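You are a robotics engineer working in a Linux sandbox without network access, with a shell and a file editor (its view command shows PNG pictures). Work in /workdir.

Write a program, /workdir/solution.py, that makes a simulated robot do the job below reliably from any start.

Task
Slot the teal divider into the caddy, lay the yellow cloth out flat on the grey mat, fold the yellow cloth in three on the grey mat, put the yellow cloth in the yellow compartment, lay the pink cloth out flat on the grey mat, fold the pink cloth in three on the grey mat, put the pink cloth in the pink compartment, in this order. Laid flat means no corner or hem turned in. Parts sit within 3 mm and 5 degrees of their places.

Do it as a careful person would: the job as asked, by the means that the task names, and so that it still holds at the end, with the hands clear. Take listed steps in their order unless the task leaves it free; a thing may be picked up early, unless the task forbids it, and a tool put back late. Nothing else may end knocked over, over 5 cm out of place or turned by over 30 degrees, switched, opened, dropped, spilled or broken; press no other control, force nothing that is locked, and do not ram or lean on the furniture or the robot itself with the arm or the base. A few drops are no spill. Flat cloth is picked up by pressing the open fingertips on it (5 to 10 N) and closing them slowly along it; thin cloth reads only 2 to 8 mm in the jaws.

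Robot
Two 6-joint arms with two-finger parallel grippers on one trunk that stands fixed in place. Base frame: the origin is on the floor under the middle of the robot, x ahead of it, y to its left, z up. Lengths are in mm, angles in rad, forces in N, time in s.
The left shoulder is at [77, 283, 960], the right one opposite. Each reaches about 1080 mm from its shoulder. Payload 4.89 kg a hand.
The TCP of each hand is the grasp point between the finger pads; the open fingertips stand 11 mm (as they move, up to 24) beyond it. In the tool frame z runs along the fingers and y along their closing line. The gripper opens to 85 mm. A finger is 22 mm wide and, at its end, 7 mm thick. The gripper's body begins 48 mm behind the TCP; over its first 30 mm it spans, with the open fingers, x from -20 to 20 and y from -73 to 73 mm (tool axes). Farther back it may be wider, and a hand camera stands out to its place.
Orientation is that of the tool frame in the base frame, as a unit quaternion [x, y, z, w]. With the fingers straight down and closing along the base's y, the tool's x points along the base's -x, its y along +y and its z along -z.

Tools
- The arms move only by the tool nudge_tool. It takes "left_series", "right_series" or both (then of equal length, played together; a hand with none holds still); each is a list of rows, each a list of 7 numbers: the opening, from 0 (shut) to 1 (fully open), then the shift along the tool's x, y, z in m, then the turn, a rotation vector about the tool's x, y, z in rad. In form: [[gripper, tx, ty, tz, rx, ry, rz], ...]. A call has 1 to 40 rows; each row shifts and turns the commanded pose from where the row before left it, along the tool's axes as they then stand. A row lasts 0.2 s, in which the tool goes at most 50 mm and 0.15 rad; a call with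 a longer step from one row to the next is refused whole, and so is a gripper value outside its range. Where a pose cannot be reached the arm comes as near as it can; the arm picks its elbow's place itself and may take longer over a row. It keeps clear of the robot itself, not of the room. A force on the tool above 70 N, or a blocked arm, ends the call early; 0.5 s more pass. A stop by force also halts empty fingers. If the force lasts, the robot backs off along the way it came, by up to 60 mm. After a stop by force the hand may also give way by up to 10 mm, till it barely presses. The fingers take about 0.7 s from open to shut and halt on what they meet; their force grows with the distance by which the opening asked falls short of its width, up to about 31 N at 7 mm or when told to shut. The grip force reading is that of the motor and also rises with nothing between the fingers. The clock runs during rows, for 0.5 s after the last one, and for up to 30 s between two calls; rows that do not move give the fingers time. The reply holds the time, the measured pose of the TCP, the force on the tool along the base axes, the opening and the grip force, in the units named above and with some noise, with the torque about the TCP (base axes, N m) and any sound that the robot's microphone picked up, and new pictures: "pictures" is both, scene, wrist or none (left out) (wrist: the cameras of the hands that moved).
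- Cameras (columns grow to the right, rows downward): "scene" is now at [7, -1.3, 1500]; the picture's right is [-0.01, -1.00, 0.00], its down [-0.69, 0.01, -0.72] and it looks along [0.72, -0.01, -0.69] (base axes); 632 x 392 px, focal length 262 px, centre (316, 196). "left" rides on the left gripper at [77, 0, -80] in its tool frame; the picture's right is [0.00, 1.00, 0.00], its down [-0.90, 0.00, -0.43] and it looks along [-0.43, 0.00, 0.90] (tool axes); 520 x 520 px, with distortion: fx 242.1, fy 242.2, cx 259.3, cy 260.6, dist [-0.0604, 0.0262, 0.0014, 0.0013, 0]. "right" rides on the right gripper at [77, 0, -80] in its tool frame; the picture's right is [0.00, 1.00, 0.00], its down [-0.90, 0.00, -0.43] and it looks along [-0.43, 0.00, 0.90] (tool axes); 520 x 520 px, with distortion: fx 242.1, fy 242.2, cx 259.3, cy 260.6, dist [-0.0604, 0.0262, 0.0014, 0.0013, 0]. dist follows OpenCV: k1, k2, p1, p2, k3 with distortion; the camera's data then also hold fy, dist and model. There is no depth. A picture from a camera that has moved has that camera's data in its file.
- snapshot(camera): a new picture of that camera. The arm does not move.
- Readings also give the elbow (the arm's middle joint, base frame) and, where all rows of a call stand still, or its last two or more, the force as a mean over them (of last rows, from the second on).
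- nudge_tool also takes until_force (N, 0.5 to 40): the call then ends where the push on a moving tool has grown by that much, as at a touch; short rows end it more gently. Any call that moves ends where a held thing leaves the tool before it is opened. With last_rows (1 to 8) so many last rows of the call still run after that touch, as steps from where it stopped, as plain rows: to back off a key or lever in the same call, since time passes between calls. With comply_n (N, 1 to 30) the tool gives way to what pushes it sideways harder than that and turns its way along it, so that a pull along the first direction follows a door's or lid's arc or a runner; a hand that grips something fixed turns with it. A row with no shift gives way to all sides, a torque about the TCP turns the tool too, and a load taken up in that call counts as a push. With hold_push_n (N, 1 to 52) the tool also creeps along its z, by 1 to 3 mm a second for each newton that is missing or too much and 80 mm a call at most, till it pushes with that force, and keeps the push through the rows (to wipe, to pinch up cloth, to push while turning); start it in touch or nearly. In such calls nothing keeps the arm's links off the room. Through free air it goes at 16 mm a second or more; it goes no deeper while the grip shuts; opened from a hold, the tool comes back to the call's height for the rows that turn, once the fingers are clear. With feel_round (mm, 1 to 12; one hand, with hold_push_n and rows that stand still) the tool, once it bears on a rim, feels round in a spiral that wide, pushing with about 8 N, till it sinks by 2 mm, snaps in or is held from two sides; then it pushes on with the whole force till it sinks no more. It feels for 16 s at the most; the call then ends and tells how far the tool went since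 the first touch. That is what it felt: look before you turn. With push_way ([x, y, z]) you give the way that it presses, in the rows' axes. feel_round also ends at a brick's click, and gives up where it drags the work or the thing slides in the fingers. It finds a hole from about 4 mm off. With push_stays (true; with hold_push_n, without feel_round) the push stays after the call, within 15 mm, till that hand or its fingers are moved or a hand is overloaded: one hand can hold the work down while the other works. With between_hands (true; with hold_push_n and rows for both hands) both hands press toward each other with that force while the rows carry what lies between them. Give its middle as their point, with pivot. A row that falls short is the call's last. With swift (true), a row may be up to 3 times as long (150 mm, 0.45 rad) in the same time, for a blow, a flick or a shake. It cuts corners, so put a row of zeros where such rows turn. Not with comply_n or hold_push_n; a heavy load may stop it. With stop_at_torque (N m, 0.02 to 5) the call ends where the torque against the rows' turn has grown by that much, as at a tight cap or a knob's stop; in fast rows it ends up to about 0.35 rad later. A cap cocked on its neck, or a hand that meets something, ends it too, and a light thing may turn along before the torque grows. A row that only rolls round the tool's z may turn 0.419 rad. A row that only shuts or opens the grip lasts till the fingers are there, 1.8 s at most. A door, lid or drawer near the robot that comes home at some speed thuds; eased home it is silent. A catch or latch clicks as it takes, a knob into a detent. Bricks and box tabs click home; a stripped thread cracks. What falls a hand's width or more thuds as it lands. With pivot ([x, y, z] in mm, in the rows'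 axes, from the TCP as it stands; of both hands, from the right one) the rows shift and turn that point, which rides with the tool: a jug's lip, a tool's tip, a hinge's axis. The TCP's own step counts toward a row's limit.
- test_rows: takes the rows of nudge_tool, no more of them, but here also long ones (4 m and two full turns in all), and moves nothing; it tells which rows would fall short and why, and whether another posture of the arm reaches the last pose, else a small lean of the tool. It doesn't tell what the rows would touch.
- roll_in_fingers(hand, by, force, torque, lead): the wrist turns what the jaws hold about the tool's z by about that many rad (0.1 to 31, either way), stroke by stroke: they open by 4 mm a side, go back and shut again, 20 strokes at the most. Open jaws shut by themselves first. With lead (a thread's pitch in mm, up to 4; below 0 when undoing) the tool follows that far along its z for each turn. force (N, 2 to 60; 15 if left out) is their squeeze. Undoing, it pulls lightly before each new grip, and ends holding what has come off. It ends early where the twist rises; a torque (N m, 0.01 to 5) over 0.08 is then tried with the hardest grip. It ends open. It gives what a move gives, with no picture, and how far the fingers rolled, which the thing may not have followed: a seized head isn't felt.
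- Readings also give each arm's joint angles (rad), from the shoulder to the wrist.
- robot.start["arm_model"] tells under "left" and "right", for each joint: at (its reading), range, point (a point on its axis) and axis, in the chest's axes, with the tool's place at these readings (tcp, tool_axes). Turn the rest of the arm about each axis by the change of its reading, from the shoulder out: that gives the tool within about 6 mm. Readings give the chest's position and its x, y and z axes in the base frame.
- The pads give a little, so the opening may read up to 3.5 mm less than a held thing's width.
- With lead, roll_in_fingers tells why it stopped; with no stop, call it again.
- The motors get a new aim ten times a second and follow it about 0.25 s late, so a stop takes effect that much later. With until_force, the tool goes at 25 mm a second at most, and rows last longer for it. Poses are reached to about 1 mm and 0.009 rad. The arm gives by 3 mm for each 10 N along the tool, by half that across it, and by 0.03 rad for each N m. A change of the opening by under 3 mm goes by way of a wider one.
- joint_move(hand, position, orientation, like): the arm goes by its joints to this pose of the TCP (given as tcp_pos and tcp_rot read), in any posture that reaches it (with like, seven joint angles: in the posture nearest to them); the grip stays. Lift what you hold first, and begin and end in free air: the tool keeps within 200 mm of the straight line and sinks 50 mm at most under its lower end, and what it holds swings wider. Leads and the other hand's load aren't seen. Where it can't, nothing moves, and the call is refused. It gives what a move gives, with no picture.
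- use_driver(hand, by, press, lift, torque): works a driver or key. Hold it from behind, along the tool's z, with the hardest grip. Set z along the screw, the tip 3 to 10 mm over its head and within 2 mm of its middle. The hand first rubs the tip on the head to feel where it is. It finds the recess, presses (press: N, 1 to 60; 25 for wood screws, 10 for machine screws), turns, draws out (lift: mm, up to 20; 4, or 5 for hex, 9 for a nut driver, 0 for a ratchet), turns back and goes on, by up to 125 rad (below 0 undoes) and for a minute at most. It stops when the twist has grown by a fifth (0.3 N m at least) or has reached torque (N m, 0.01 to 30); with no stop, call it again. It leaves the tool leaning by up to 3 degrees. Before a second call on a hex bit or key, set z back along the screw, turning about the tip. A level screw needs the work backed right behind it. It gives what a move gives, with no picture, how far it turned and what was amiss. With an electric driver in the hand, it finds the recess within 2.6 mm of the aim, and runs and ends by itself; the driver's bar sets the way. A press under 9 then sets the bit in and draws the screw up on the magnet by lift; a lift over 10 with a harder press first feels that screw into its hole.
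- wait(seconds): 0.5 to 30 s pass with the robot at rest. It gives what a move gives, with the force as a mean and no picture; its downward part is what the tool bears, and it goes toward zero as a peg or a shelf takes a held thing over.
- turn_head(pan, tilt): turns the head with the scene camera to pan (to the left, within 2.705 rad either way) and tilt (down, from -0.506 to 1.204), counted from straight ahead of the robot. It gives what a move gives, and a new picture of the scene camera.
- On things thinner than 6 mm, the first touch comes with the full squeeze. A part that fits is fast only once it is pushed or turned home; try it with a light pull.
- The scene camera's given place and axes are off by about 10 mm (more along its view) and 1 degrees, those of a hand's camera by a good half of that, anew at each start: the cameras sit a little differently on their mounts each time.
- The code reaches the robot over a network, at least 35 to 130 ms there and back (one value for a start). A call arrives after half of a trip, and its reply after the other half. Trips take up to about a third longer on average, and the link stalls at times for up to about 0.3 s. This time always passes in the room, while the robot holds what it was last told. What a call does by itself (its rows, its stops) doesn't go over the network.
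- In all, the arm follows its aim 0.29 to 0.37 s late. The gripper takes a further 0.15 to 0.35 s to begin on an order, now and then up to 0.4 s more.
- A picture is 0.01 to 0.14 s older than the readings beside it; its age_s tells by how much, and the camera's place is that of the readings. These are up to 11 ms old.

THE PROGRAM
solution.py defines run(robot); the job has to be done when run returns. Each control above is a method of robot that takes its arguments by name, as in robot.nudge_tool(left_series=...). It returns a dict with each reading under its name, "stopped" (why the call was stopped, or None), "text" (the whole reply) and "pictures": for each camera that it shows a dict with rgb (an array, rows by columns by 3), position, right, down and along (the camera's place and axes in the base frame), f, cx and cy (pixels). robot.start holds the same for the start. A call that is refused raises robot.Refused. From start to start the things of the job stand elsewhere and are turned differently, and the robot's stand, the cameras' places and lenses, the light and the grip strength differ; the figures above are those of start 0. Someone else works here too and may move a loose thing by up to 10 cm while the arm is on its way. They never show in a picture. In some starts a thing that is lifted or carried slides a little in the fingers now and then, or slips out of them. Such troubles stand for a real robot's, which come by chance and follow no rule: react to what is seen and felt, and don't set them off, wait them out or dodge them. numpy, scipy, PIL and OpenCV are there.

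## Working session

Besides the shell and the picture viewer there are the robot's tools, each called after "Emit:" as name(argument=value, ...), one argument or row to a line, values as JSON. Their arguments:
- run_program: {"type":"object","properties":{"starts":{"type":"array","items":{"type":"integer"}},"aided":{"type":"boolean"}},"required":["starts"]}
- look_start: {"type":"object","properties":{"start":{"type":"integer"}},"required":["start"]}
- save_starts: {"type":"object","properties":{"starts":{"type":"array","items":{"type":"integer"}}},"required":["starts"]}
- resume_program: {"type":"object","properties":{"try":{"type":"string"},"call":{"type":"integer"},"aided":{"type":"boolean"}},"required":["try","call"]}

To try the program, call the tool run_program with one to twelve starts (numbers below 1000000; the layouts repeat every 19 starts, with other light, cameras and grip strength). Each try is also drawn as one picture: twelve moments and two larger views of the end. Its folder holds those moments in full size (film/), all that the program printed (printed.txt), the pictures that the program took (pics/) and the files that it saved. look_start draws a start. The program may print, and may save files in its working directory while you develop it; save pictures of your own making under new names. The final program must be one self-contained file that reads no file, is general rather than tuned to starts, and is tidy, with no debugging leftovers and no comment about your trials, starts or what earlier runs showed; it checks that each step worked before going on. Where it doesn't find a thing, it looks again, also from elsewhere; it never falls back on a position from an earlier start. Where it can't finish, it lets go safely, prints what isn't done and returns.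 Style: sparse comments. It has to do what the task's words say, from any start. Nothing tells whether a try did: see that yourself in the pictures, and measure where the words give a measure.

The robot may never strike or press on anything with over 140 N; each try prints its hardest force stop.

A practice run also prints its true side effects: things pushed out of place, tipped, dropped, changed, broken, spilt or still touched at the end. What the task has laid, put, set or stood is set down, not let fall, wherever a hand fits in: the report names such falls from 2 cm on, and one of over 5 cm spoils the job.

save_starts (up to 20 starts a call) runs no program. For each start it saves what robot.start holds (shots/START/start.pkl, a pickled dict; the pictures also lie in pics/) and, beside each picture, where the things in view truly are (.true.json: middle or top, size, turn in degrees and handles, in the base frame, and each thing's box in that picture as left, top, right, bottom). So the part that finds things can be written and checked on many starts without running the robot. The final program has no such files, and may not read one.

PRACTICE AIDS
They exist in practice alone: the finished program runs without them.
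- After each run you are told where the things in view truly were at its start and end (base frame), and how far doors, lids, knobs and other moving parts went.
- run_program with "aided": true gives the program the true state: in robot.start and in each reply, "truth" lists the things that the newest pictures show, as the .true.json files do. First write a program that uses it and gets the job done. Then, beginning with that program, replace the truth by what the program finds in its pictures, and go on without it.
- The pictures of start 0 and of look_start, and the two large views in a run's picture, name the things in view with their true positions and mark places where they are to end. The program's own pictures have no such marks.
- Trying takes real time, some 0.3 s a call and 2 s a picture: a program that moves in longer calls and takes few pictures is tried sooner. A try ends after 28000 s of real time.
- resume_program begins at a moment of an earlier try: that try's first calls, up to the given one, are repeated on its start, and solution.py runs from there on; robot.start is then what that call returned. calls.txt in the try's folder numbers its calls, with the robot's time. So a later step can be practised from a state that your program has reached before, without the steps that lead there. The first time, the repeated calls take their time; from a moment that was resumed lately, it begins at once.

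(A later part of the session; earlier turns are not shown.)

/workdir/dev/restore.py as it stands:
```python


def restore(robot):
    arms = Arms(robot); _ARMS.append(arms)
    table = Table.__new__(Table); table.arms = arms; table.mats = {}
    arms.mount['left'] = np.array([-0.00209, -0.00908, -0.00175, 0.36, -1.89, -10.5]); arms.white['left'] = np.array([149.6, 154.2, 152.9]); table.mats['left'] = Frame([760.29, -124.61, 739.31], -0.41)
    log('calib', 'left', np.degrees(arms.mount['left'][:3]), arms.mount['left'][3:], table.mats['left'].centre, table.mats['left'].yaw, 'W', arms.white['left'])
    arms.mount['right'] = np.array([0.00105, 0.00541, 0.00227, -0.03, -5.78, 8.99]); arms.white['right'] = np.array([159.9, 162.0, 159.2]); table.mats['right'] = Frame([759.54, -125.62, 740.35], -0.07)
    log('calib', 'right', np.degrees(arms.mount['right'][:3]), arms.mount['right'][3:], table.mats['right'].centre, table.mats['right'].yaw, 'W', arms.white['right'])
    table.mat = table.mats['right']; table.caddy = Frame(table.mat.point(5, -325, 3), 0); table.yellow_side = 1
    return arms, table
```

```bash
cd /workdir; ls; ls dev; cat build.sh; wc -l dev/p*.py dev/dbg.py; cat dev/p1_vision.py
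```

```text
__pycache__
build.sh
dev
pics
runs
shots
solution.py
start0
v
base.py
caddies.py
cam.py
caps.py
crop.py
dbg.py
e0.py
e1.py
e10.py
e11.py
e12.py
e13.py
e14.py
e15.py
e16.py
e17.py
e18.py
e19.py
e2.py
e20.py
e21.py
e22.py
e23.py
e24.py
e25.py
e26.py
e27.py
e3.py
e4.py
e5.py
e6.py
e7.py
e8.py
e9.py
kinds.py
lab.py
lg.sh
mock.py
mont.py
off.py
old_p4.py
p1_vision.py
p2_motion.py
p3_021.py
p3_023.py
p3_035.py
p3_divider.py
p4_020.py
p4_021.py
p4_023.py
p4_031.py
p4_033.py
p4_035.py
p4_cloth.py
resheet.py
restore.py
resume.py
sheets.py
sum.py
t2.py
t3.py
t4.py
t_board.py
t_col.py
t_corner.py
t_edge.py
t_flat.py
t_in.py
t_lean.py
t_pierce.py
tops.py
#!/bin/bash
cd /workdir; R=""; if [ -n "$2" ]; then python3 dev/resume.py $2; R=dev/restore.py; fi
L=""; grep -q "Lab(" dev/$1.py && L=dev/lab.py
cat dev/p1_vision.py dev/p2_motion.py dev/p3_divider.py dev/p4_cloth.py dev/dbg.py $R $L dev/$1.py > solution.py; python3 -m py_compile solution.py && wc -l solution.py; date
   408 dev/p1_vision.py
   221 dev/p2_motion.py
   290 dev/p3_021.py
   313 dev/p3_023.py
   410 dev/p3_035.py
   426 dev/p3_divider.py
   317 dev/p4_020.py
   419 dev/p4_021.py
   448 dev/p4_023.py
   514 dev/p4_031.py
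   535 dev/p4_033.py
   553 dev/p4_035.py
   569 dev/p4_cloth.py
    88 dev/dbg.py
  5511 total
"""Slots the divider into the caddy, then lays out, folds and stores the two cloths."""
import copy

import cv2
import numpy as np
from scipy import ndimage
from scipy.optimize import least_squares
from scipy.spatial.transform import Rotation as Rot

HANDS = ('left', 'right')
UP = np.array([0.0, 0.0, 1.0])
TABLE_GUESS = 740.0
MAT_SIDE = 328.0
CLOTH = 260.0
BOARD = np.array([298.0, 5.0, 45.0])
CORNERS = ((-1, -1), (-1, 1), (1, 1), (1, -1))


class Failed(Exception):
    pass


class Slipped(Exception):
    pass


def unit(v):
    return np.asarray(v, float) / np.linalg.norm(v)


def heading(deg):
    return np.array([np.cos(np.radians(deg)), np.sin(np.radians(deg)), 0.0])


def bearing(v):
    return float(np.degrees(np.arctan2(v[1], v[0])))


def wrap(deg, period=360.0):
    return (deg + period / 2) % period - period / 2


def at(p, z):
    return np.array([p[0], p[1], z], float)


def left_of(v):
    return np.array([-v[1], v[0], 0.0])


# ---------------------------------------------------------------- pictures

class View:
    """A picture with its camera's pose, corrected by the mount error (turn, shift)."""

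    def __init__(self, pic, mount=(0,) * 6, white=(1, 1, 1)):
        self.rgb = np.asarray(pic['rgb'], np.float32) / np.asarray(white, np.float32)
        self.given = Rot.from_matrix(np.array([pic['right'], pic['down'], pic['along']], float).T)
        self.given_pos = np.array(pic['position'], float)
        self.K = np.array([[pic['f'], 0, pic['cx']], [0, pic.get('fy', pic['f']), pic['cy']], [0, 0, 1.0]])
        self.dist = np.array(pic['dist'], float) if pic.get('dist') is not None else np.zeros(5)
        self.remount(mount)

    def remount(self, mount):
        mount = np.array(mount, float)
        self.R = (self.given * Rot.from_rotvec(mount[:3])).as_matrix()
        self.pos = self.given_pos + self.given.apply(mount[3:])

    def project(self, pts):
        c = (np.asarray(pts, float) - self.pos) @ self.R
        z = np.maximum(c[..., 2], 1e-3)
        x, y = np.clip(c[..., 0] / z, -3, 3), np.clip(c[..., 1] / z, -3, 3)
        k1, k2, p1, p2, k3 = self.dist
        r2 = x * x + y * y
        s = 1 + r2 * (k1 + r2 * (k2 + r2 * k3))
        u = x * s + 2 * p1 * x * y + p2 * (r2 + 2 * x * x)
        v = y * s + p1 * (r2 + 2 * y * y) + 2 * p2 * x * y
        return np.stack([self.K[0, 0] * u + self.K[0, 2], self.K[1, 1] * v + self.K[1, 2]], -1)

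    def rays(self, pts):
        return (np.asarray(pts, float) - self.pos) @ self.R

    def hit(self, rays, z):
        d = rays @ self.R.T
        return self.pos + d * ((z - self.pos[2]) / d[:, 2:])

    def sample(self, pts):
        uv = self.project(pts).astype(np.float32)
        return cv2.remap(self.rgb, uv[..., 0], uv[..., 1], cv2.INTER_LINEAR)


class Plan:
    """A view seen from straight above, true to scale at one height."""

    def __init__(self, view, centre, half, z, res=1.0):
        self.origin, self.res, self.z = np.asarray(centre[:2], float) - half, res, z
        n = (2 * np.broadcast_to(half, 2) / res).astype(int)
        self.grid = self.world(np.stack(np.meshgrid(np.arange(n[0]), np.arange(n[1])), -1))
        self.rgb = view.sample(self.grid)

    def world(self, px):
        xy = self.origin + np.asarray(px, float) * self.res
        return np.concatenate([xy, np.full(xy.shape[:-1] + (1,), self.z)], -1)

    def rectangle(self, mask):
        """Centre, long side, short side and bearing of the long side."""
        c, (a, b), deg = cv2.minAreaRect(cv2.findNonZero(mask.astype(np.uint8)))
        if a < b:
            a, b, deg = b, a, deg + 90
        return self.world(c), (a + 1) * self.res, (b + 1) * self.res, wrap(deg, 180)


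def tones(rgb):
    """Log red/green, log blue/green and brightness, relative to the table's white."""
    r, g, b = np.moveaxis(rgb + 0.012, -1, 0)
    return np.log(r / g), np.log(b / g), rgb.max(-1)


def coloured(rgb, name):
    red, blue, level = tones(rgb)
    if name == 'yellow':
        return (blue < -0.45) & (red < 0.1 - 0.18 * blue) & (red > -0.1) & (level > 0.12)
    if name == 'pink':
        return (red > 0.24) & (blue > 0.08) & (blue < red) & (level > 0.12)
    if name == 'teal':
        return (red < -0.3) & (abs(blue) < 0.21) & (level > 0.12)
    if name == 'wood':
        return (red > 0.09) & (blue < -0.15) & (level > 0.12)
    if name == 'mat':
        return (abs(red + 0.13) < 0.09) & (abs(blue - 0.02) < 0.08) & (level > 0.2) & (level < 0.68)
    raise ValueError(name)


def closed(mask, size):
    return cv2.morphologyEx(mask.astype(np.uint8), cv2.MORPH_CLOSE, np.ones(np.broadcast_to(size, 2), np.uint8)) > 0


def blobs(mask, min_area, opening=3):
    mask = cv2.morphologyEx(mask.astype(np.uint8), cv2.MORPH_OPEN, np.ones((opening, opening), np.uint8))
    n, labels, stats, _ = cv2.connectedComponentsWithStats(mask)
    order = sorted(range(1, n), key=lambda i: -stats[i, cv2.CC_STAT_AREA])
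    return [labels == i for i in order if stats[i, cv2.CC_STAT_AREA] >= min_area]


def table_white(rgb):
    """The table's colour: the commonest hue among the bright places."""
    px = rgb.reshape(-1, 3)
    px = px[px.min(1) >= np.percentile(px.min(1), 70)]
    hues = np.stack(tones(px)[:2], -1)
    counts, edges = np.histogramdd(hues, [np.arange(-1.5, 1.5, 0.02)] * 2)
    peak = np.unravel_index(ndimage.gaussian_filter(counts, 1.5).argmax(), counts.shape)
    alike = (abs(hues - edges[0][list(peak)] - 0.01) < 0.2).all(1)
    px = px[alike] if alike.any() else px
    level = px.mean(1)
    return np.maximum(np.median(px[level >= np.percentile(level, 50)], 0), 1.0)


def edge_points(view, a, b, outward, reach, feature, inside, outside, count=60):
    """Points of the edge near the line a-b, where `feature` falls most steeply outward."""
    s = np.arange(-reach - 4, reach + 4.01, 0.25)
    base = np.linspace(a, b, count)
    rgb = view.sample(base[:, None] + s[None, :, None] * outward)
    fall = -ndimage.gaussian_filter1d(feature(rgb), 2.5, axis=1, order=1)
    fall[:, :16] = fall[:, -16:] = 0
    is_in, is_out = inside(rgb), outside(rgb)
    found = []
    for i, k in enumerate(fall.argmax(1)):
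        if 16 < k < len(s) - 17 and is_in[i, k - 14] and is_out[i, k + 14]:
            w = np.maximum(fall[i, k - 10:k + 11] - 0.35 * fall[i, k], 0)
            found.append(base[i] + outward * (w @ s[k - 10:k + 11]) / w.sum())
    return np.array(found).reshape(-1, 3)


class Frame:
    """A level frame on the table: u points roughly ahead, v to its left."""

    def __init__(self, centre, yaw):
        self.centre, self.yaw = np.array(centre, float), float(yaw)
        self.u = heading(yaw)
        self.v = left_of(self.u)
        self.z = self.centre[2]

    def point(self, u, v, z=0.0):
        return self.centre + u * self.u + v * self.v + z * UP

    def local(self, p):
        d = np.asarray(p, float) - self.centre
        return np.stack([d @ self.u, d @ self.v], -1)

    def toward(self, other, t):
        return Frame(self.centre + t * (other.centre - self.centre), self.yaw + t * (other.yaw - self.yaw))


def rough_mat(view):
    plan = Plan(view, (750, 0), np.array([450, 600]), TABLE_GUESS, 3.0)
    rgb = cv2.blur(plan.rgb, (3, 3)) / table_white(plan.rgb)
    best = None
    for blob in blobs(coloured(rgb, 'mat'), 0.5 * (MAT_SIDE / 3) ** 2, 7):
        centre, long, short, yaw = plan.rectangle(blob)
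        miss = abs(long - MAT_SIDE) + abs(short - MAT_SIDE)
        if miss < 80 and (best is None or miss < best[0]):
            best = miss, Frame(centre, wrap(yaw, 90))


def mat_edges(view, mat, reach):
    def bare(rgb):
        red, blue, level = tones(rgb)
        return (level > 0.5) & (abs(red) < 0.12) & (abs(blue) < 0.12)

    edges = []
    for k in range(4):
        out = heading(mat.yaw + 90 * k)
        mid, run = mat.centre + out * MAT_SIDE / 2, left_of(out) * (MAT_SIDE / 2 - 20)
        edges.append(view.rays(edge_points(view, mid - run, mid + run, out, reach,
                                           lambda rgb: -rgb[..., 1], lambda rgb: coloured(rgb, 'mat'), bare)))
    return edges


def fit_mount(views, mat):
    """The camera's mount error and the mat's pose from the mat's edges in several views."""
    x = np.r_[np.zeros(6), mat.centre, mat.yaw, MAT_SIDE]
    start = x.copy()
    spread = np.r_[[0.02] * 3, [8.0] * 3, [50.0] * 4, 4.0]
    for reach in (30, 12, 5):
        edges = [mat_edges(v, Frame(x[6:9], x[9]), reach) for v in views]

        def misfit(x):
            r = [(x - start) / spread]
            for view, sides in zip(views, edges):
                view.remount(x[:6])
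                for k, rays in enumerate(sides):
                    r.append(((view.hit(rays, x[8]) - x[6:9]) @ heading(x[9] + 90 * k) - x[10] / 2) / 0.4)
            return np.concatenate(r)

        fit = least_squares(misfit, x, loss='soft_l1', x_scale=np.r_[[0.005] * 3, [1.0] * 6, 0.3, 1.0])
        x = fit.x
        r = misfit(x)[len(x):] * 0.4
    good = (len(r) > 100 * len(views) and np.median(abs(r)) < 0.6 and abs(x[10] - MAT_SIDE) < 5
            and all(sum(len(sides[k]) for sides in edges) > 50 for k in range(4)))
    return (x[:6], Frame(x[6:9], x[9])) if good else None


def rough_caddy(view, near):
    """The caddy's frame at its floor and the side (+1 left, -1 right) of the yellow compartment."""
    plan = Plan(view, near, np.array([400, 650]), near[2] + 3, 2.5)
    floors = {}
    for name in ('yellow', 'pink'):
        found = [plan.rectangle(b) for b in blobs(closed(coloured(plan.rgb, name), 13), 2000, 5)]
        floors[name] = [r for r in found if 200 < r[1] < 340 and 70 < r[2] < 145]
    for y in floors['yellow']:
        for p in floors['pink']:
            if 100 < np.linalg.norm(y[0] - p[0]) < 165 and abs(wrap(y[3] - p[3], 180)) < 12:
                frame = Frame((y[0] + p[0]) / 2, y[3] + wrap(p[3] - y[3], 180) / 2)
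                return frame, np.sign((y[0] - p[0]) @ frame.v)
    return None


def floor_edges(view, caddy, name, side, reach):
    """Points of a compartment floor's inner edge, near end and far end."""
    channel = 1 if name == 'yellow' else 2
    tests = (lambda rgb: rgb[..., channel], lambda rgb: coloured(rgb, name), lambda rgb: rgb.max(-1) > 0.1)
    inner = edge_points(view, caddy.point(-125, 7 * side), caddy.point(125, 7 * side), -side * caddy.v, reach, *tests)
    return [inner] + [edge_points(view, caddy.point(150 * end, 20 * side), caddy.point(150 * end, 100 * side),
                                  end * caddy.u, reach, *tests, 20) for end in (-1, 1)]


def fit_caddy(view, caddy, yellow_side, least_ends=1):
    """Refines the caddy's frame on the inner edges and the ends of its two coloured floors."""
    for reach in (10, 3):
        lines = [(pts, axis, sign) for name, side in (('yellow', yellow_side), ('pink', -yellow_side))
                 for pts, axis, sign in zip(floor_edges(view, caddy, name, side, reach), (1, 0, 0), (side, -1, 1))
                 if len(pts) >= 8]
        long_edges = sum(axis for _, axis, _ in lines)
        if long_edges < 2 or len(lines) - long_edges < least_ends:
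            return None

        def misfit(x):
            frame = Frame(at(x, caddy.z), x[2])
            return np.concatenate([[0.3 * (x[3] - 149), 0.01 * caddy.local(frame.centre)[0]]]
                                  + [frame.local(pts)[:, axis] * sign - x[3 + axis] for pts, axis, sign in lines])

        fit = least_squares(misfit, np.r_[caddy.centre[:2], caddy.yaw, 149, 8], loss='cauchy', f_scale=0.4)
        caddy = Frame(at(fit.x, caddy.z), fit.x[2])
    log('  fit_caddy', fit.x, np.median(abs(fit.fun)), [len(l[0]) for l in lines])
    return caddy if np.median(abs(fit.fun)) < 0.5 and abs(fit.x[3] - 149) < 6 and abs(fit.x[4] - 8.5) < 2 else None


def rough_board(view, near, z, radius):
    plan = Plan(view, near, radius, z, 1.5)
    for blob in blobs(closed(coloured(plan.rgb, 'teal'), 25), 300, 2):
        centre, long, short, yaw = plan.rectangle(blob)
        if 220 < long < 380 and short < 0.4 * long:
            return Frame(centre, yaw)
    return None


def board_ends(view, centre, along, up):
    """The ends of the board's middle line, taken to lie in the plane given by a point and two axes."""
    s, t = np.meshgrid(np.arange(-260.0, 260), np.arange(-70.0, 70))
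    rgb = view.sample(centre + s[..., None] * along + t[..., None] * up)
    for blob in blobs(closed(coloured(rgb, 'teal'), (3, 81)), 6000, 7):
        (s0, t0), (long, short), deg = cv2.minAreaRect(np.c_[s[blob], t[blob]].astype(np.float32))
        if long < short:
            long, short, deg = short, long, deg + 90
        if abs(long - BOARD[0]) < 30 and short < 85:
            break
    else:
        return None
    cos, sin, _ = heading(wrap(deg, 180))
    centre, along, up = centre + s0 * along + t0 * up, cos * along + sin * up, cos * up - sin * along
    colour = np.median(rgb[blob], 0)
    tests = (lambda px: -np.linalg.norm(px - colour, axis=-1), lambda px: px[..., 1] > 0.1, lambda px: tones(px)[0] > -0.35)
    ends, rims = [], []
    for sign in (-1, 1):
        end, rim = centre + sign * along * long / 2, centre + sign * up * short / 2
        ends.append((edge_points(view, end - 12 * up, end + 12 * up, sign * along, 8, *tests, 12) - centre) @ along)
        rims.append([(edge_points(view, rim + k * 100 * along, rim + k * 136 * along, sign * up, 10, *tests, 12) - centre) @ up
                     for k in (-1, 1)])
    if min(map(len, ends + rims[0] + rims[1])) < 4:
        return None
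    s = np.array([np.median(e) for e in ends])
    t = np.array([(np.median(low) + np.median(high)) / 2 for low, high in zip(*rims)])
    t = t.mean() + (t[1] - t[0]) * s / 236
    return centre + s[:, None] * along + t[:, None] * up


def standing_board(view, board):
    """Refines the frame of the upright board, seen from its side."""
    for _ in range(2):
        ends = board_ends(view, board.centre, board.u, UP)
        if ends is None:
            return None
        a, b = view.hit(view.rays(ends), board.z)
        board = Frame((a + b) / 2, bearing(b - a))
    log('  standing', board.centre, board.yaw, np.linalg.norm(b - a))
    return board if abs(np.linalg.norm(b - a) - BOARD[0]) < 12 else None


def board_top(view, caddy):
    """Heights of the slotted board's upper edge over the caddy's floor, near both ends."""
    tops = [edge_points(view, caddy.point(70 * end, 0, BOARD[2]), caddy.point(125 * end, 0, BOARD[2]), UP, 16,
                        lambda rgb: -tones(rgb)[0], lambda rgb: tones(rgb)[0] < -0.3, lambda rgb: tones(rgb)[0] > -0.3, 20)
            for end in (-1, 1)]
    return np.array([np.median(top[:, 2]) - caddy.z for top in tops]) if min(map(len, tops)) > 4 else None


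class Sheet:
    """A cloth's outline seen from above, in the frame of its bounding rectangle."""

    def __init__(self, plan, mask):
        self.plan, self.mask = plan, ndimage.binary_fill_holes(mask)
        centre, long, short, yaw = plan.rectangle(self.mask)
        self.frame = Frame(centre, wrap(yaw, 90))
        self.size = np.array([long, short] if abs(yaw) < 45 else [short, long])
        self.area = self.mask.sum() * plan.res ** 2
        self.middle = plan.grid[self.mask].mean(0)
        contours, _ = cv2.findContours(self.mask.astype(np.uint8), cv2.RETR_EXTERNAL, cv2.CHAIN_APPROX_NONE)
        self.outline = plan.world(max(contours, key=len)[:, 0])

    def turned(self, yaw):
        """The same outline, with its ends and sides counted along another bearing."""
        sheet = copy.copy(self)
        sheet.frame = Frame(self.frame.centre, yaw)
        sheet.size = np.ptp(sheet.frame.local(self.outline), axis=0)
        return sheet

    def covers(self, pts):
        px = (np.asarray(pts)[..., :2] - self.plan.origin) / self.plan.res
        return ndimage.map_coordinates(self.mask.astype(np.float32), [px[..., 1], px[..., 0]], order=1)

    def corner(self, end, side):
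        return self.outline[np.argmax(self.frame.local(self.outline) @ [end, side])]

    def squareness(self, end, side):
        """How well the outline at this corner matches a right angle: 1 for a true, flat corner."""
        s, t = np.meshgrid(np.arange(-12, 45.0), np.arange(-12, 45.0))
        inside, best = (s > -1) & (t > -1), 0
        for turn in range(-24, 25, 4):
            u = heading(self.frame.yaw + turn)
            seen = self.covers(self.corner(end, side) - s[..., None] * end * u - t[..., None] * side * left_of(u))
            best = max(best, 1 - abs(seen - inside).sum() / inside.sum())
        return best

    def corner_angle(self, end, side):
        """The outline's angle close to the corner, in degrees; a turned-in corner is blunt."""
        ring = np.array([heading(deg) for deg in range(0, 360, 3)])
        return 360 * self.covers(self.corner(end, side) + 14 * ring).mean()

    def sides(self):
        corners = np.array([self.corner(*c) for c in CORNERS])
        return np.linalg.norm(corners - np.roll(corners, 1, 0), axis=1)

    def edge_length(self, end):
        return np.linalg.norm(self.corner(end, 1) - self.corner(end, -1))


def find_sheet(view, name, near, half, z, caddy=None, res=1.0):
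    """The largest patch of the cloth's colour near a place, leaving out the caddy."""
    plan = Plan(view, near, half, z, res)
    mask = coloured(cv2.blur(plan.rgb, (2, 2)) if res > 1 else plan.rgb, name)
    if caddy is not None:
        mask &= ~(abs(caddy.local(plan.grid)) < [160, 135]).all(-1)
    for blob in blobs(closed(mask, 3), 60 ** 2 / res ** 2):
        sheet = Sheet(plan, blob)
        if sheet.size.max() < 1.5 * CLOTH:
            return sheet
    return None
```

```bash
cd /workdir; cat dev/p2_motion.py; cat dev/dbg.py
```

```text
# ---------------------------------------------------------------- motion

CAMERA = np.array([77.0, 0.0, -80.0])
SIDE = {'left': 1, 'right': -1}
OTHER = {'left': 'right', 'right': 'left'}


class Pose:
    """TCP position, the bearing the hand's camera faces, the fingertips' lean (degrees) and the opening (mm)."""

    def __init__(self, pos, yaw=0.0, lean=(0, 0, 0), gap=85.0):
        self.pos, self.yaw, self.lean, self.gap = np.array(pos, float), float(yaw), np.array(lean, float), float(gap)

    @property
    def rot(self):
        tip = Rot.from_rotvec(np.radians([self.lean[1], -self.lean[0], 0]))
        return tip * Rot.from_euler('z', self.yaw, degrees=True) * Rot.from_quat([0, 1, 0, 0])

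    @staticmethod
    def of(pos, rot, near_yaw, gap):
        z = rot.apply(UP)
        lean = at(z, 0) / max(np.hypot(z[0], z[1]), 1e-9) * np.degrees(np.arccos(np.clip(-z[2], -1, 1)))
        level = Rot.from_rotvec(np.radians([lean[1], -lean[0], 0])).inv() * rot
        return Pose(pos, near_yaw + wrap(bearing(level.apply([-1, 0, 0])) - near_yaw), lean, gap)

    @property
    def tip(self):
        return self.pos + tip_reach(self.gap) * self.rot.apply(UP)

    def but(self, **changes):
        return Pose(**{**vars(self), **changes})

    def moved(self, shift):
        return self.but(pos=self.pos + shift)

    def opened(self, gap):
        """Another opening, with the fingertips staying at their depth."""
        return self.but(gap=gap).moved((tip_reach(self.gap) - tip_reach(gap)) * self.rot.apply(UP))

    def toward(self, other, t):
        return Pose(**{k: v + (vars(other)[k] - v) * t for k, v in vars(self).items()})


def tip_reach(gap):
    """How far the fingertips stand beyond the TCP at this opening."""
    return float(np.interp(gap, [0, 20, 40, 60, 85], [24.0, 24.0, 22.5, 18.5, 11.0]))


def gripping(pose, gaps):
    """Way points that change the opening row by row; the slight shift keeps each row at its usual length."""
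    return [pose.but(gap=gap).moved(0.01 * k * UP) for k, gap in enumerate(gaps)]


def camera_at(place, yaw, tilt=0.0):
    pose = Pose(place, yaw, -tilt * heading(yaw))
    return pose.moved(-pose.rot.apply(CAMERA))


def camera_on(target, yaw, distance, slope):
    """Looks at the target `slope` degrees from upright, with it in the clear upper half of the picture."""
    sight = np.sin(np.radians(slope)) * heading(yaw) - np.cos(np.radians(slope)) * UP
    return camera_at(target - distance * sight, yaw, 13 - slope)


class Arms:
    def __init__(self, robot):
        self.robot, self.now = robot, dict(robot.start)
        self.aim = {h: Pose((0, 0, 0), gap=85 if self.width(h) > 80 else max(self.width(h) - 8, 0)) for h in HANDS}
        self.aim = {h: self.measured(h) for h in HANDS}
        self.holding = {h: None for h in HANDS}  # the least width at which a hand still holds its load
        self.mount = {c: np.zeros(6) for c in (*HANDS, 'scene')}
        self.white = {c: np.ones(3) for c in (*HANDS, 'scene')}
        chest = np.array(robot.start['chest position'])
        self.shoulder = {h: chest + robot.start['arm_model'][h]['point'][0] for h in HANDS}

    def measured(self, h):
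        return Pose.of(self.now[h + '_tcp_pos'], Rot.from_quat(self.now[h + '_tcp_rot']), self.aim[h].yaw, self.aim[h].gap)

    def width(self, h):
        return self.now[h + '_grip_width']

    def force(self, h):
        return np.array(self.now.get(h + '_mean force') or self.now[h + '_contact_force'], float)

    def look(self, camera):
        pic = self.robot.snapshot(camera=camera)['pictures'][camera]
        return View(pic, self.mount[camera], self.white[camera])

    def wrist(self, h, pose):
        """The places of the last two wrist joints, and the level direction of the arm's plane."""
        z = pose.rot.apply(UP)
        last = pose.pos - 242 * z
        out = last - self.shoulder[h]
        ahead = heading(bearing(out) + SIDE[h] * np.degrees(np.arcsin(min(134 / np.hypot(*out[:2]), 1))))
        return last, last - 100 * unit(np.cross(z, left_of(ahead))), ahead

    def spare_reach(self, h, pose):
        """How much of the upper and lower arm's length is left at this pose."""
        _, joint, ahead = self.wrist(h, pose)
        out = joint - self.shoulder[h]
        return 812 - np.hypot(out @ ahead, out[2])

    def crowded(self, poses):
        """Whether the two hands or wrists would come too close at these poses."""
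        links = []
        for h in HANDS:
            last, joint, _ = self.wrist(h, poses[h])
            links.append(np.r_[np.linspace(poses[h].pos, last, 10)[3:], np.linspace(last, joint, 5)])
        log('  apart', np.linalg.norm(links[0][:, None] - links[1], axis=-1).min())
        return np.linalg.norm(links[0][:, None] - links[1], axis=-1).min() < 114

    def outward(self, h, pos):
        return unit(at(pos - self.shoulder[h], 0))

    def in_reach(self, h, pose, spare=8.0):
        """The pose, leaning outward as far as it takes to reach it."""
        for extra in range(0, 62, 2):
            leaning = pose.but(lean=pose.lean + extra * self.outward(h, pose.pos))
            if self.spare_reach(h, leaning) >= spare:
                break
        return leaning

    def tips_at(self, h, point, yaw, gap=0.0, lean=(0, 0, 0), way=None):
        """The pose with the fingertips at this point, leaning `way` (else outward) as far as the reach asks."""
        way = self.outward(h, point) if way is None else way
        for extra in range(0, 62, 2):
            pose = Pose(point, yaw, lean + extra * way, gap)
            pose = pose.moved(point - pose.tip)
            if self.spare_reach(h, pose) >= 8 or np.linalg.norm(pose.lean) > 60:  # more would bring the wrist down on the table
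                break
        return pose

    def go(self, step=45.0, turn=0.14, **kw):
        """Plays the way points given as left= and right= together; other arguments go to nudge_tool."""
        paths = {h: kw.pop(h) for h in HANDS if h in kw}
        paths = {h: p if isinstance(p, list) else [p] for h, p in paths.items()}
        track = {h: [self.aim[h]] for h in paths}
        for i in range(max(map(len, paths.values()))):
            legs = {h: (track[h][-1], p[min(i, len(p) - 1)]) for h, p in paths.items()}
            n = max(max(np.linalg.norm(b.pos - a.pos) / step,
                        np.radians(np.hypot(b.yaw - a.yaw, np.linalg.norm(b.lean - a.lean))) / turn)
                    for a, b in legs.values())
            n = max(int(np.ceil(n - 1e-6)), 1)
            for h, (a, b) in legs.items():
                track[h] += [a.toward(b, (k + 1) / n).but(gap=b.gap) for k in range(n)]
        for first in range(0, len(track[h]) - 1, 40):
            if not self.play({h: t[first:first + 41] for h, t in track.items()}, kw):
                return False
        return True

    def play(self, track, options):
        series = {}
        track = {h: [p.but(gap=0) for p in poses] if self.holding[h] is not None else poses for h, poses in track.items()}
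        for h, poses in track.items():
            rots = [p.rot for p in poses]
            series[h + '_series'] = [
                [float(np.clip(b.gap / 85, 0, 1)), *(ra.inv().apply(b.pos - a.pos) / 1000).tolist(),
                 *(ra.inv() * rb).as_rotvec().tolist()]
                for a, b, ra, rb in zip(poses, poses[1:], rots, rots[1:])]
        self.now = self.robot.nudge_tool(**series, **options)
        arrived = not self.now['stopped']
        for h, poses in track.items():
            pos = np.array(self.now[h + '_tcp_pos'])
            aim = poses[-1]
            if self.now['stopped']:
                fine = [a.toward(b, t / 10).but(gap=b.gap) for a, b in zip(poses, poses[1:]) for t in range(11)]
                aim = min(fine[::-1], key=lambda p: np.linalg.norm(p.pos - pos))
            if 'hold_push_n' in options:
                z = aim.rot.apply(UP)
                aim = aim.moved(z * ((pos - aim.pos) @ z + 0.3 * max(-self.force(h) @ z, 0)))
            self.aim[h] = aim
            real = self.measured(h)
            if (np.linalg.norm(real.pos - aim.pos) > 5 + 0.3 * np.linalg.norm(self.force(h))
                    or (real.rot.inv() * aim.rot).magnitude() > 0.06):
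                self.aim[h], arrived = real, False
        if self.now['stopped']:
            log('   stopped:', self.now['stopped'])
        lost = [h for h in track if self.holding[h] is not None and self.width(h) < self.holding[h]]
        if lost:
            log('   LOST', lost, [self.width(h) for h in lost])
            for h in lost:
                self.holding[h] = None
            raise Slipped
        return arrived

    def travel(self, **targets):
        """A move through free air, tried again where the arm fell behind or was stopped."""
        targets = {h: [self.in_reach(h, p) for p in (path if isinstance(path, list) else [path])]
                   for h, path in targets.items()}
        if self.go(**targets):
            return True
        return self.go(step=25.0, **{h: path[-1] for h, path in targets.items()})

    def settle(self, *hands):
        """Waits in free air and takes the hands' real places as their aims."""
        self.go(**{h: [self.aim[h]] * 2 for h in hands})
        for h in hands:
            self.aim[h] = self.aim[h].but(pos=self.measured(h).pos)

    def set_down(self, poses):
        """Lowers the hands toward these poses till their load touches, then lets go."""
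        self.go(**poses, step=10, until_force=3)
        self.holding = {h: None for h in HANDS}
        self.go(**{h: [self.aim[h].but(gap=self.width(h) + 22)] * 4 for h in poses})
        self.go(**{h: self.aim[h].moved(100 * UP) for h in poses}, step=20)

    def parking(self, h):
        return Pose((480, 440 * SIDE[h], 1050))

    def rise(self, hands, z):
        low = {h: self.in_reach(h, self.aim[h].but(pos=at(self.aim[h].pos, z))) for h in hands if self.aim[h].pos[2] < z - 5}
        if low:
            self.go(**low)

    def park(self, *hands):
        hands = [h for h in hands if np.linalg.norm(self.aim[h].pos - self.parking(h).pos) > 20]
        if hands:
            self.rise(hands, TABLE_GUESS + 120)
            self.travel(**{h: self.parking(h) for h in hands})

np.set_printoptions(precision=2, suppress=True, linewidth=220)
_LOG = []
_ARMS = []


def log(*a):
    t = _ARMS[0].now.get('time_s', 0) if _ARMS else 0
    with open('log.txt', 'a') as f:
        print('%6.1f' % t, *[round(float(x), 2) if isinstance(x, (float, np.floating)) else x for x in a], file=f)


def truth(arms, name):
    t = [t for t in arms.robot.snapshot(camera='scene').get('truth', []) if name + ' cloth' == t['name']]
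    if t:
        c = np.array(t[0].get('corners', np.zeros((4, 3))))
        log('truth', t[0]['centre'], c.astype(int).tolist(), 'top', t[0].get('top_z'), 'sides', np.linalg.norm(c - np.roll(c, 1, 0), axis=1).round())


def oblique(arms, mat, yaw=90):
    arms.rise(HANDS, mat.z + 110)
    arms.travel(left=Pose(mat.point(0, 330, 260)), right=camera_on(mat.point(0, 0, 0), yaw, 330, 58))
    arms.look('right')

_LAYOUTS = [(760,-25,792,311),(660,-75,685,230),(760,-125,798,194),(710,25,797,307),(610,-75,644,258),(660,25,696,342),(660,-25,748,296),(710,-25,827,280),(610,-75,726,243),(710,-25,750,277),(660,25,762,319),(660,25,703,317),(710,75,774,375),(660,-25,734,298),(710,-75,722,210),(660,75,688,382),(610,-75,704,250),(760,25,791,314),(660,-75,779,207)]


def layout(robot):
    t = {t['name']: t.get('top') or t.get('centre') for t in robot.start['truth']}
    c = (np.array(t['yellow cloth'][:2]) + t['pink cloth'][:2]) / 2
    return int(np.argmin(np.linalg.norm(np.array(_LAYOUTS) - (t['grey mat'][:2] + list(c)), axis=1)))


def thing(reply, name):
    return [t for t in reply['truth'] if t['name'] == name][0]


_N = [0]


def picture(plan, tag):
    _N[0] += 1
    cv2.imwrite('top%02d_%s.png' % (_N[0], tag), np.clip(plan.rgb * 215, 0, 255).astype(np.uint8).transpose(1, 0, 2)[::-1, ::-1, ::-1])


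def show(cloth, sheet):
    picture(sheet.plan, cloth.name)
    k = [(e, s) for e in (-1, 1) for s in (-1, 1)]
    log('SHEET', _N[0], cloth.mat.local(sheet.frame.centre).round(), round(sheet.frame.yaw), 'size', sheet.size.round(), 'side', round(np.sqrt(sheet.area)),
        'ang', [round(sheet.corner_angle(*c)) for c in CORNERS], 'sides', sheet.sides().round(),
        'top', [(t.get('top_z', 0) - 743, [round(np.linalg.norm(np.array(t['corners'])[:, :2] - sheet.corner(*c)[:2], axis=1).min()) for c in CORNERS])
                for t in getattr(cloth.arms, 'truth', []) if t['name'] == cloth.name + ' cloth' and len(t.get('corners', [])) == 4])


def _look(self, camera):
    reply = self.robot.snapshot(camera=camera)
    self.truth = reply.get('truth') or []
    return View(reply['pictures'][camera], self.mount[camera], self.white[camera])


Arms.look = _look


def in_caddy(cloth):
    arms, goal = cloth.arms, cloth.compartment()
    arms.rise(HANDS, goal.z + 110)
    arms.travel(left=arms.parking('left'))
    arms.travel(right=camera_on(goal.centre, 0, 330, 5))
    picture(Plan(arms.look('right'), goal.centre, 260, goal.z + 5), 'caddy')
    log('CADDY', [(Frame(goal.centre, goal.yaw - 90).local(t['corners']).round().astype(int).tolist(), t['top_z'] - 743) for t in arms.truth if t['name'] == cloth.name + ' cloth'])


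def curtain(view, a, b):
    _N[0] += 1
    u, z = np.meshgrid(np.arange(-260, 260.), np.arange(-260, 260.))
    rgb = view.sample((a + b) / 2 + u[..., None] * unit(b - a) - (z[..., None] + 80) * UP)
    cv2.imwrite('top%02d_curtain.png' % _N[0], np.clip(rgb * 215, 0, 255).astype(np.uint8)[..., ::-1])


def state(div):
    arms = div.arms
    aim, tool = arms.aim['right'], arms.measured('right')
    t = {t['name']: t for t in arms.robot.snapshot(camera='left').get('truth') or []}
    out = []
    for k, v in t.items():
        if 'divider' in k or 'caddy' in k:
            out.append((k[:12], div.table.caddy.local(v.get('centre') or v.get('top')).round(1).tolist(), round((v.get('centre') or v.get('top'))[2], 1), v.get('yaw')))
    log('    lag', aim.pos - tool.pos, (aim.rot * tool.rot.inv()).as_rotvec() * 150, out)
```

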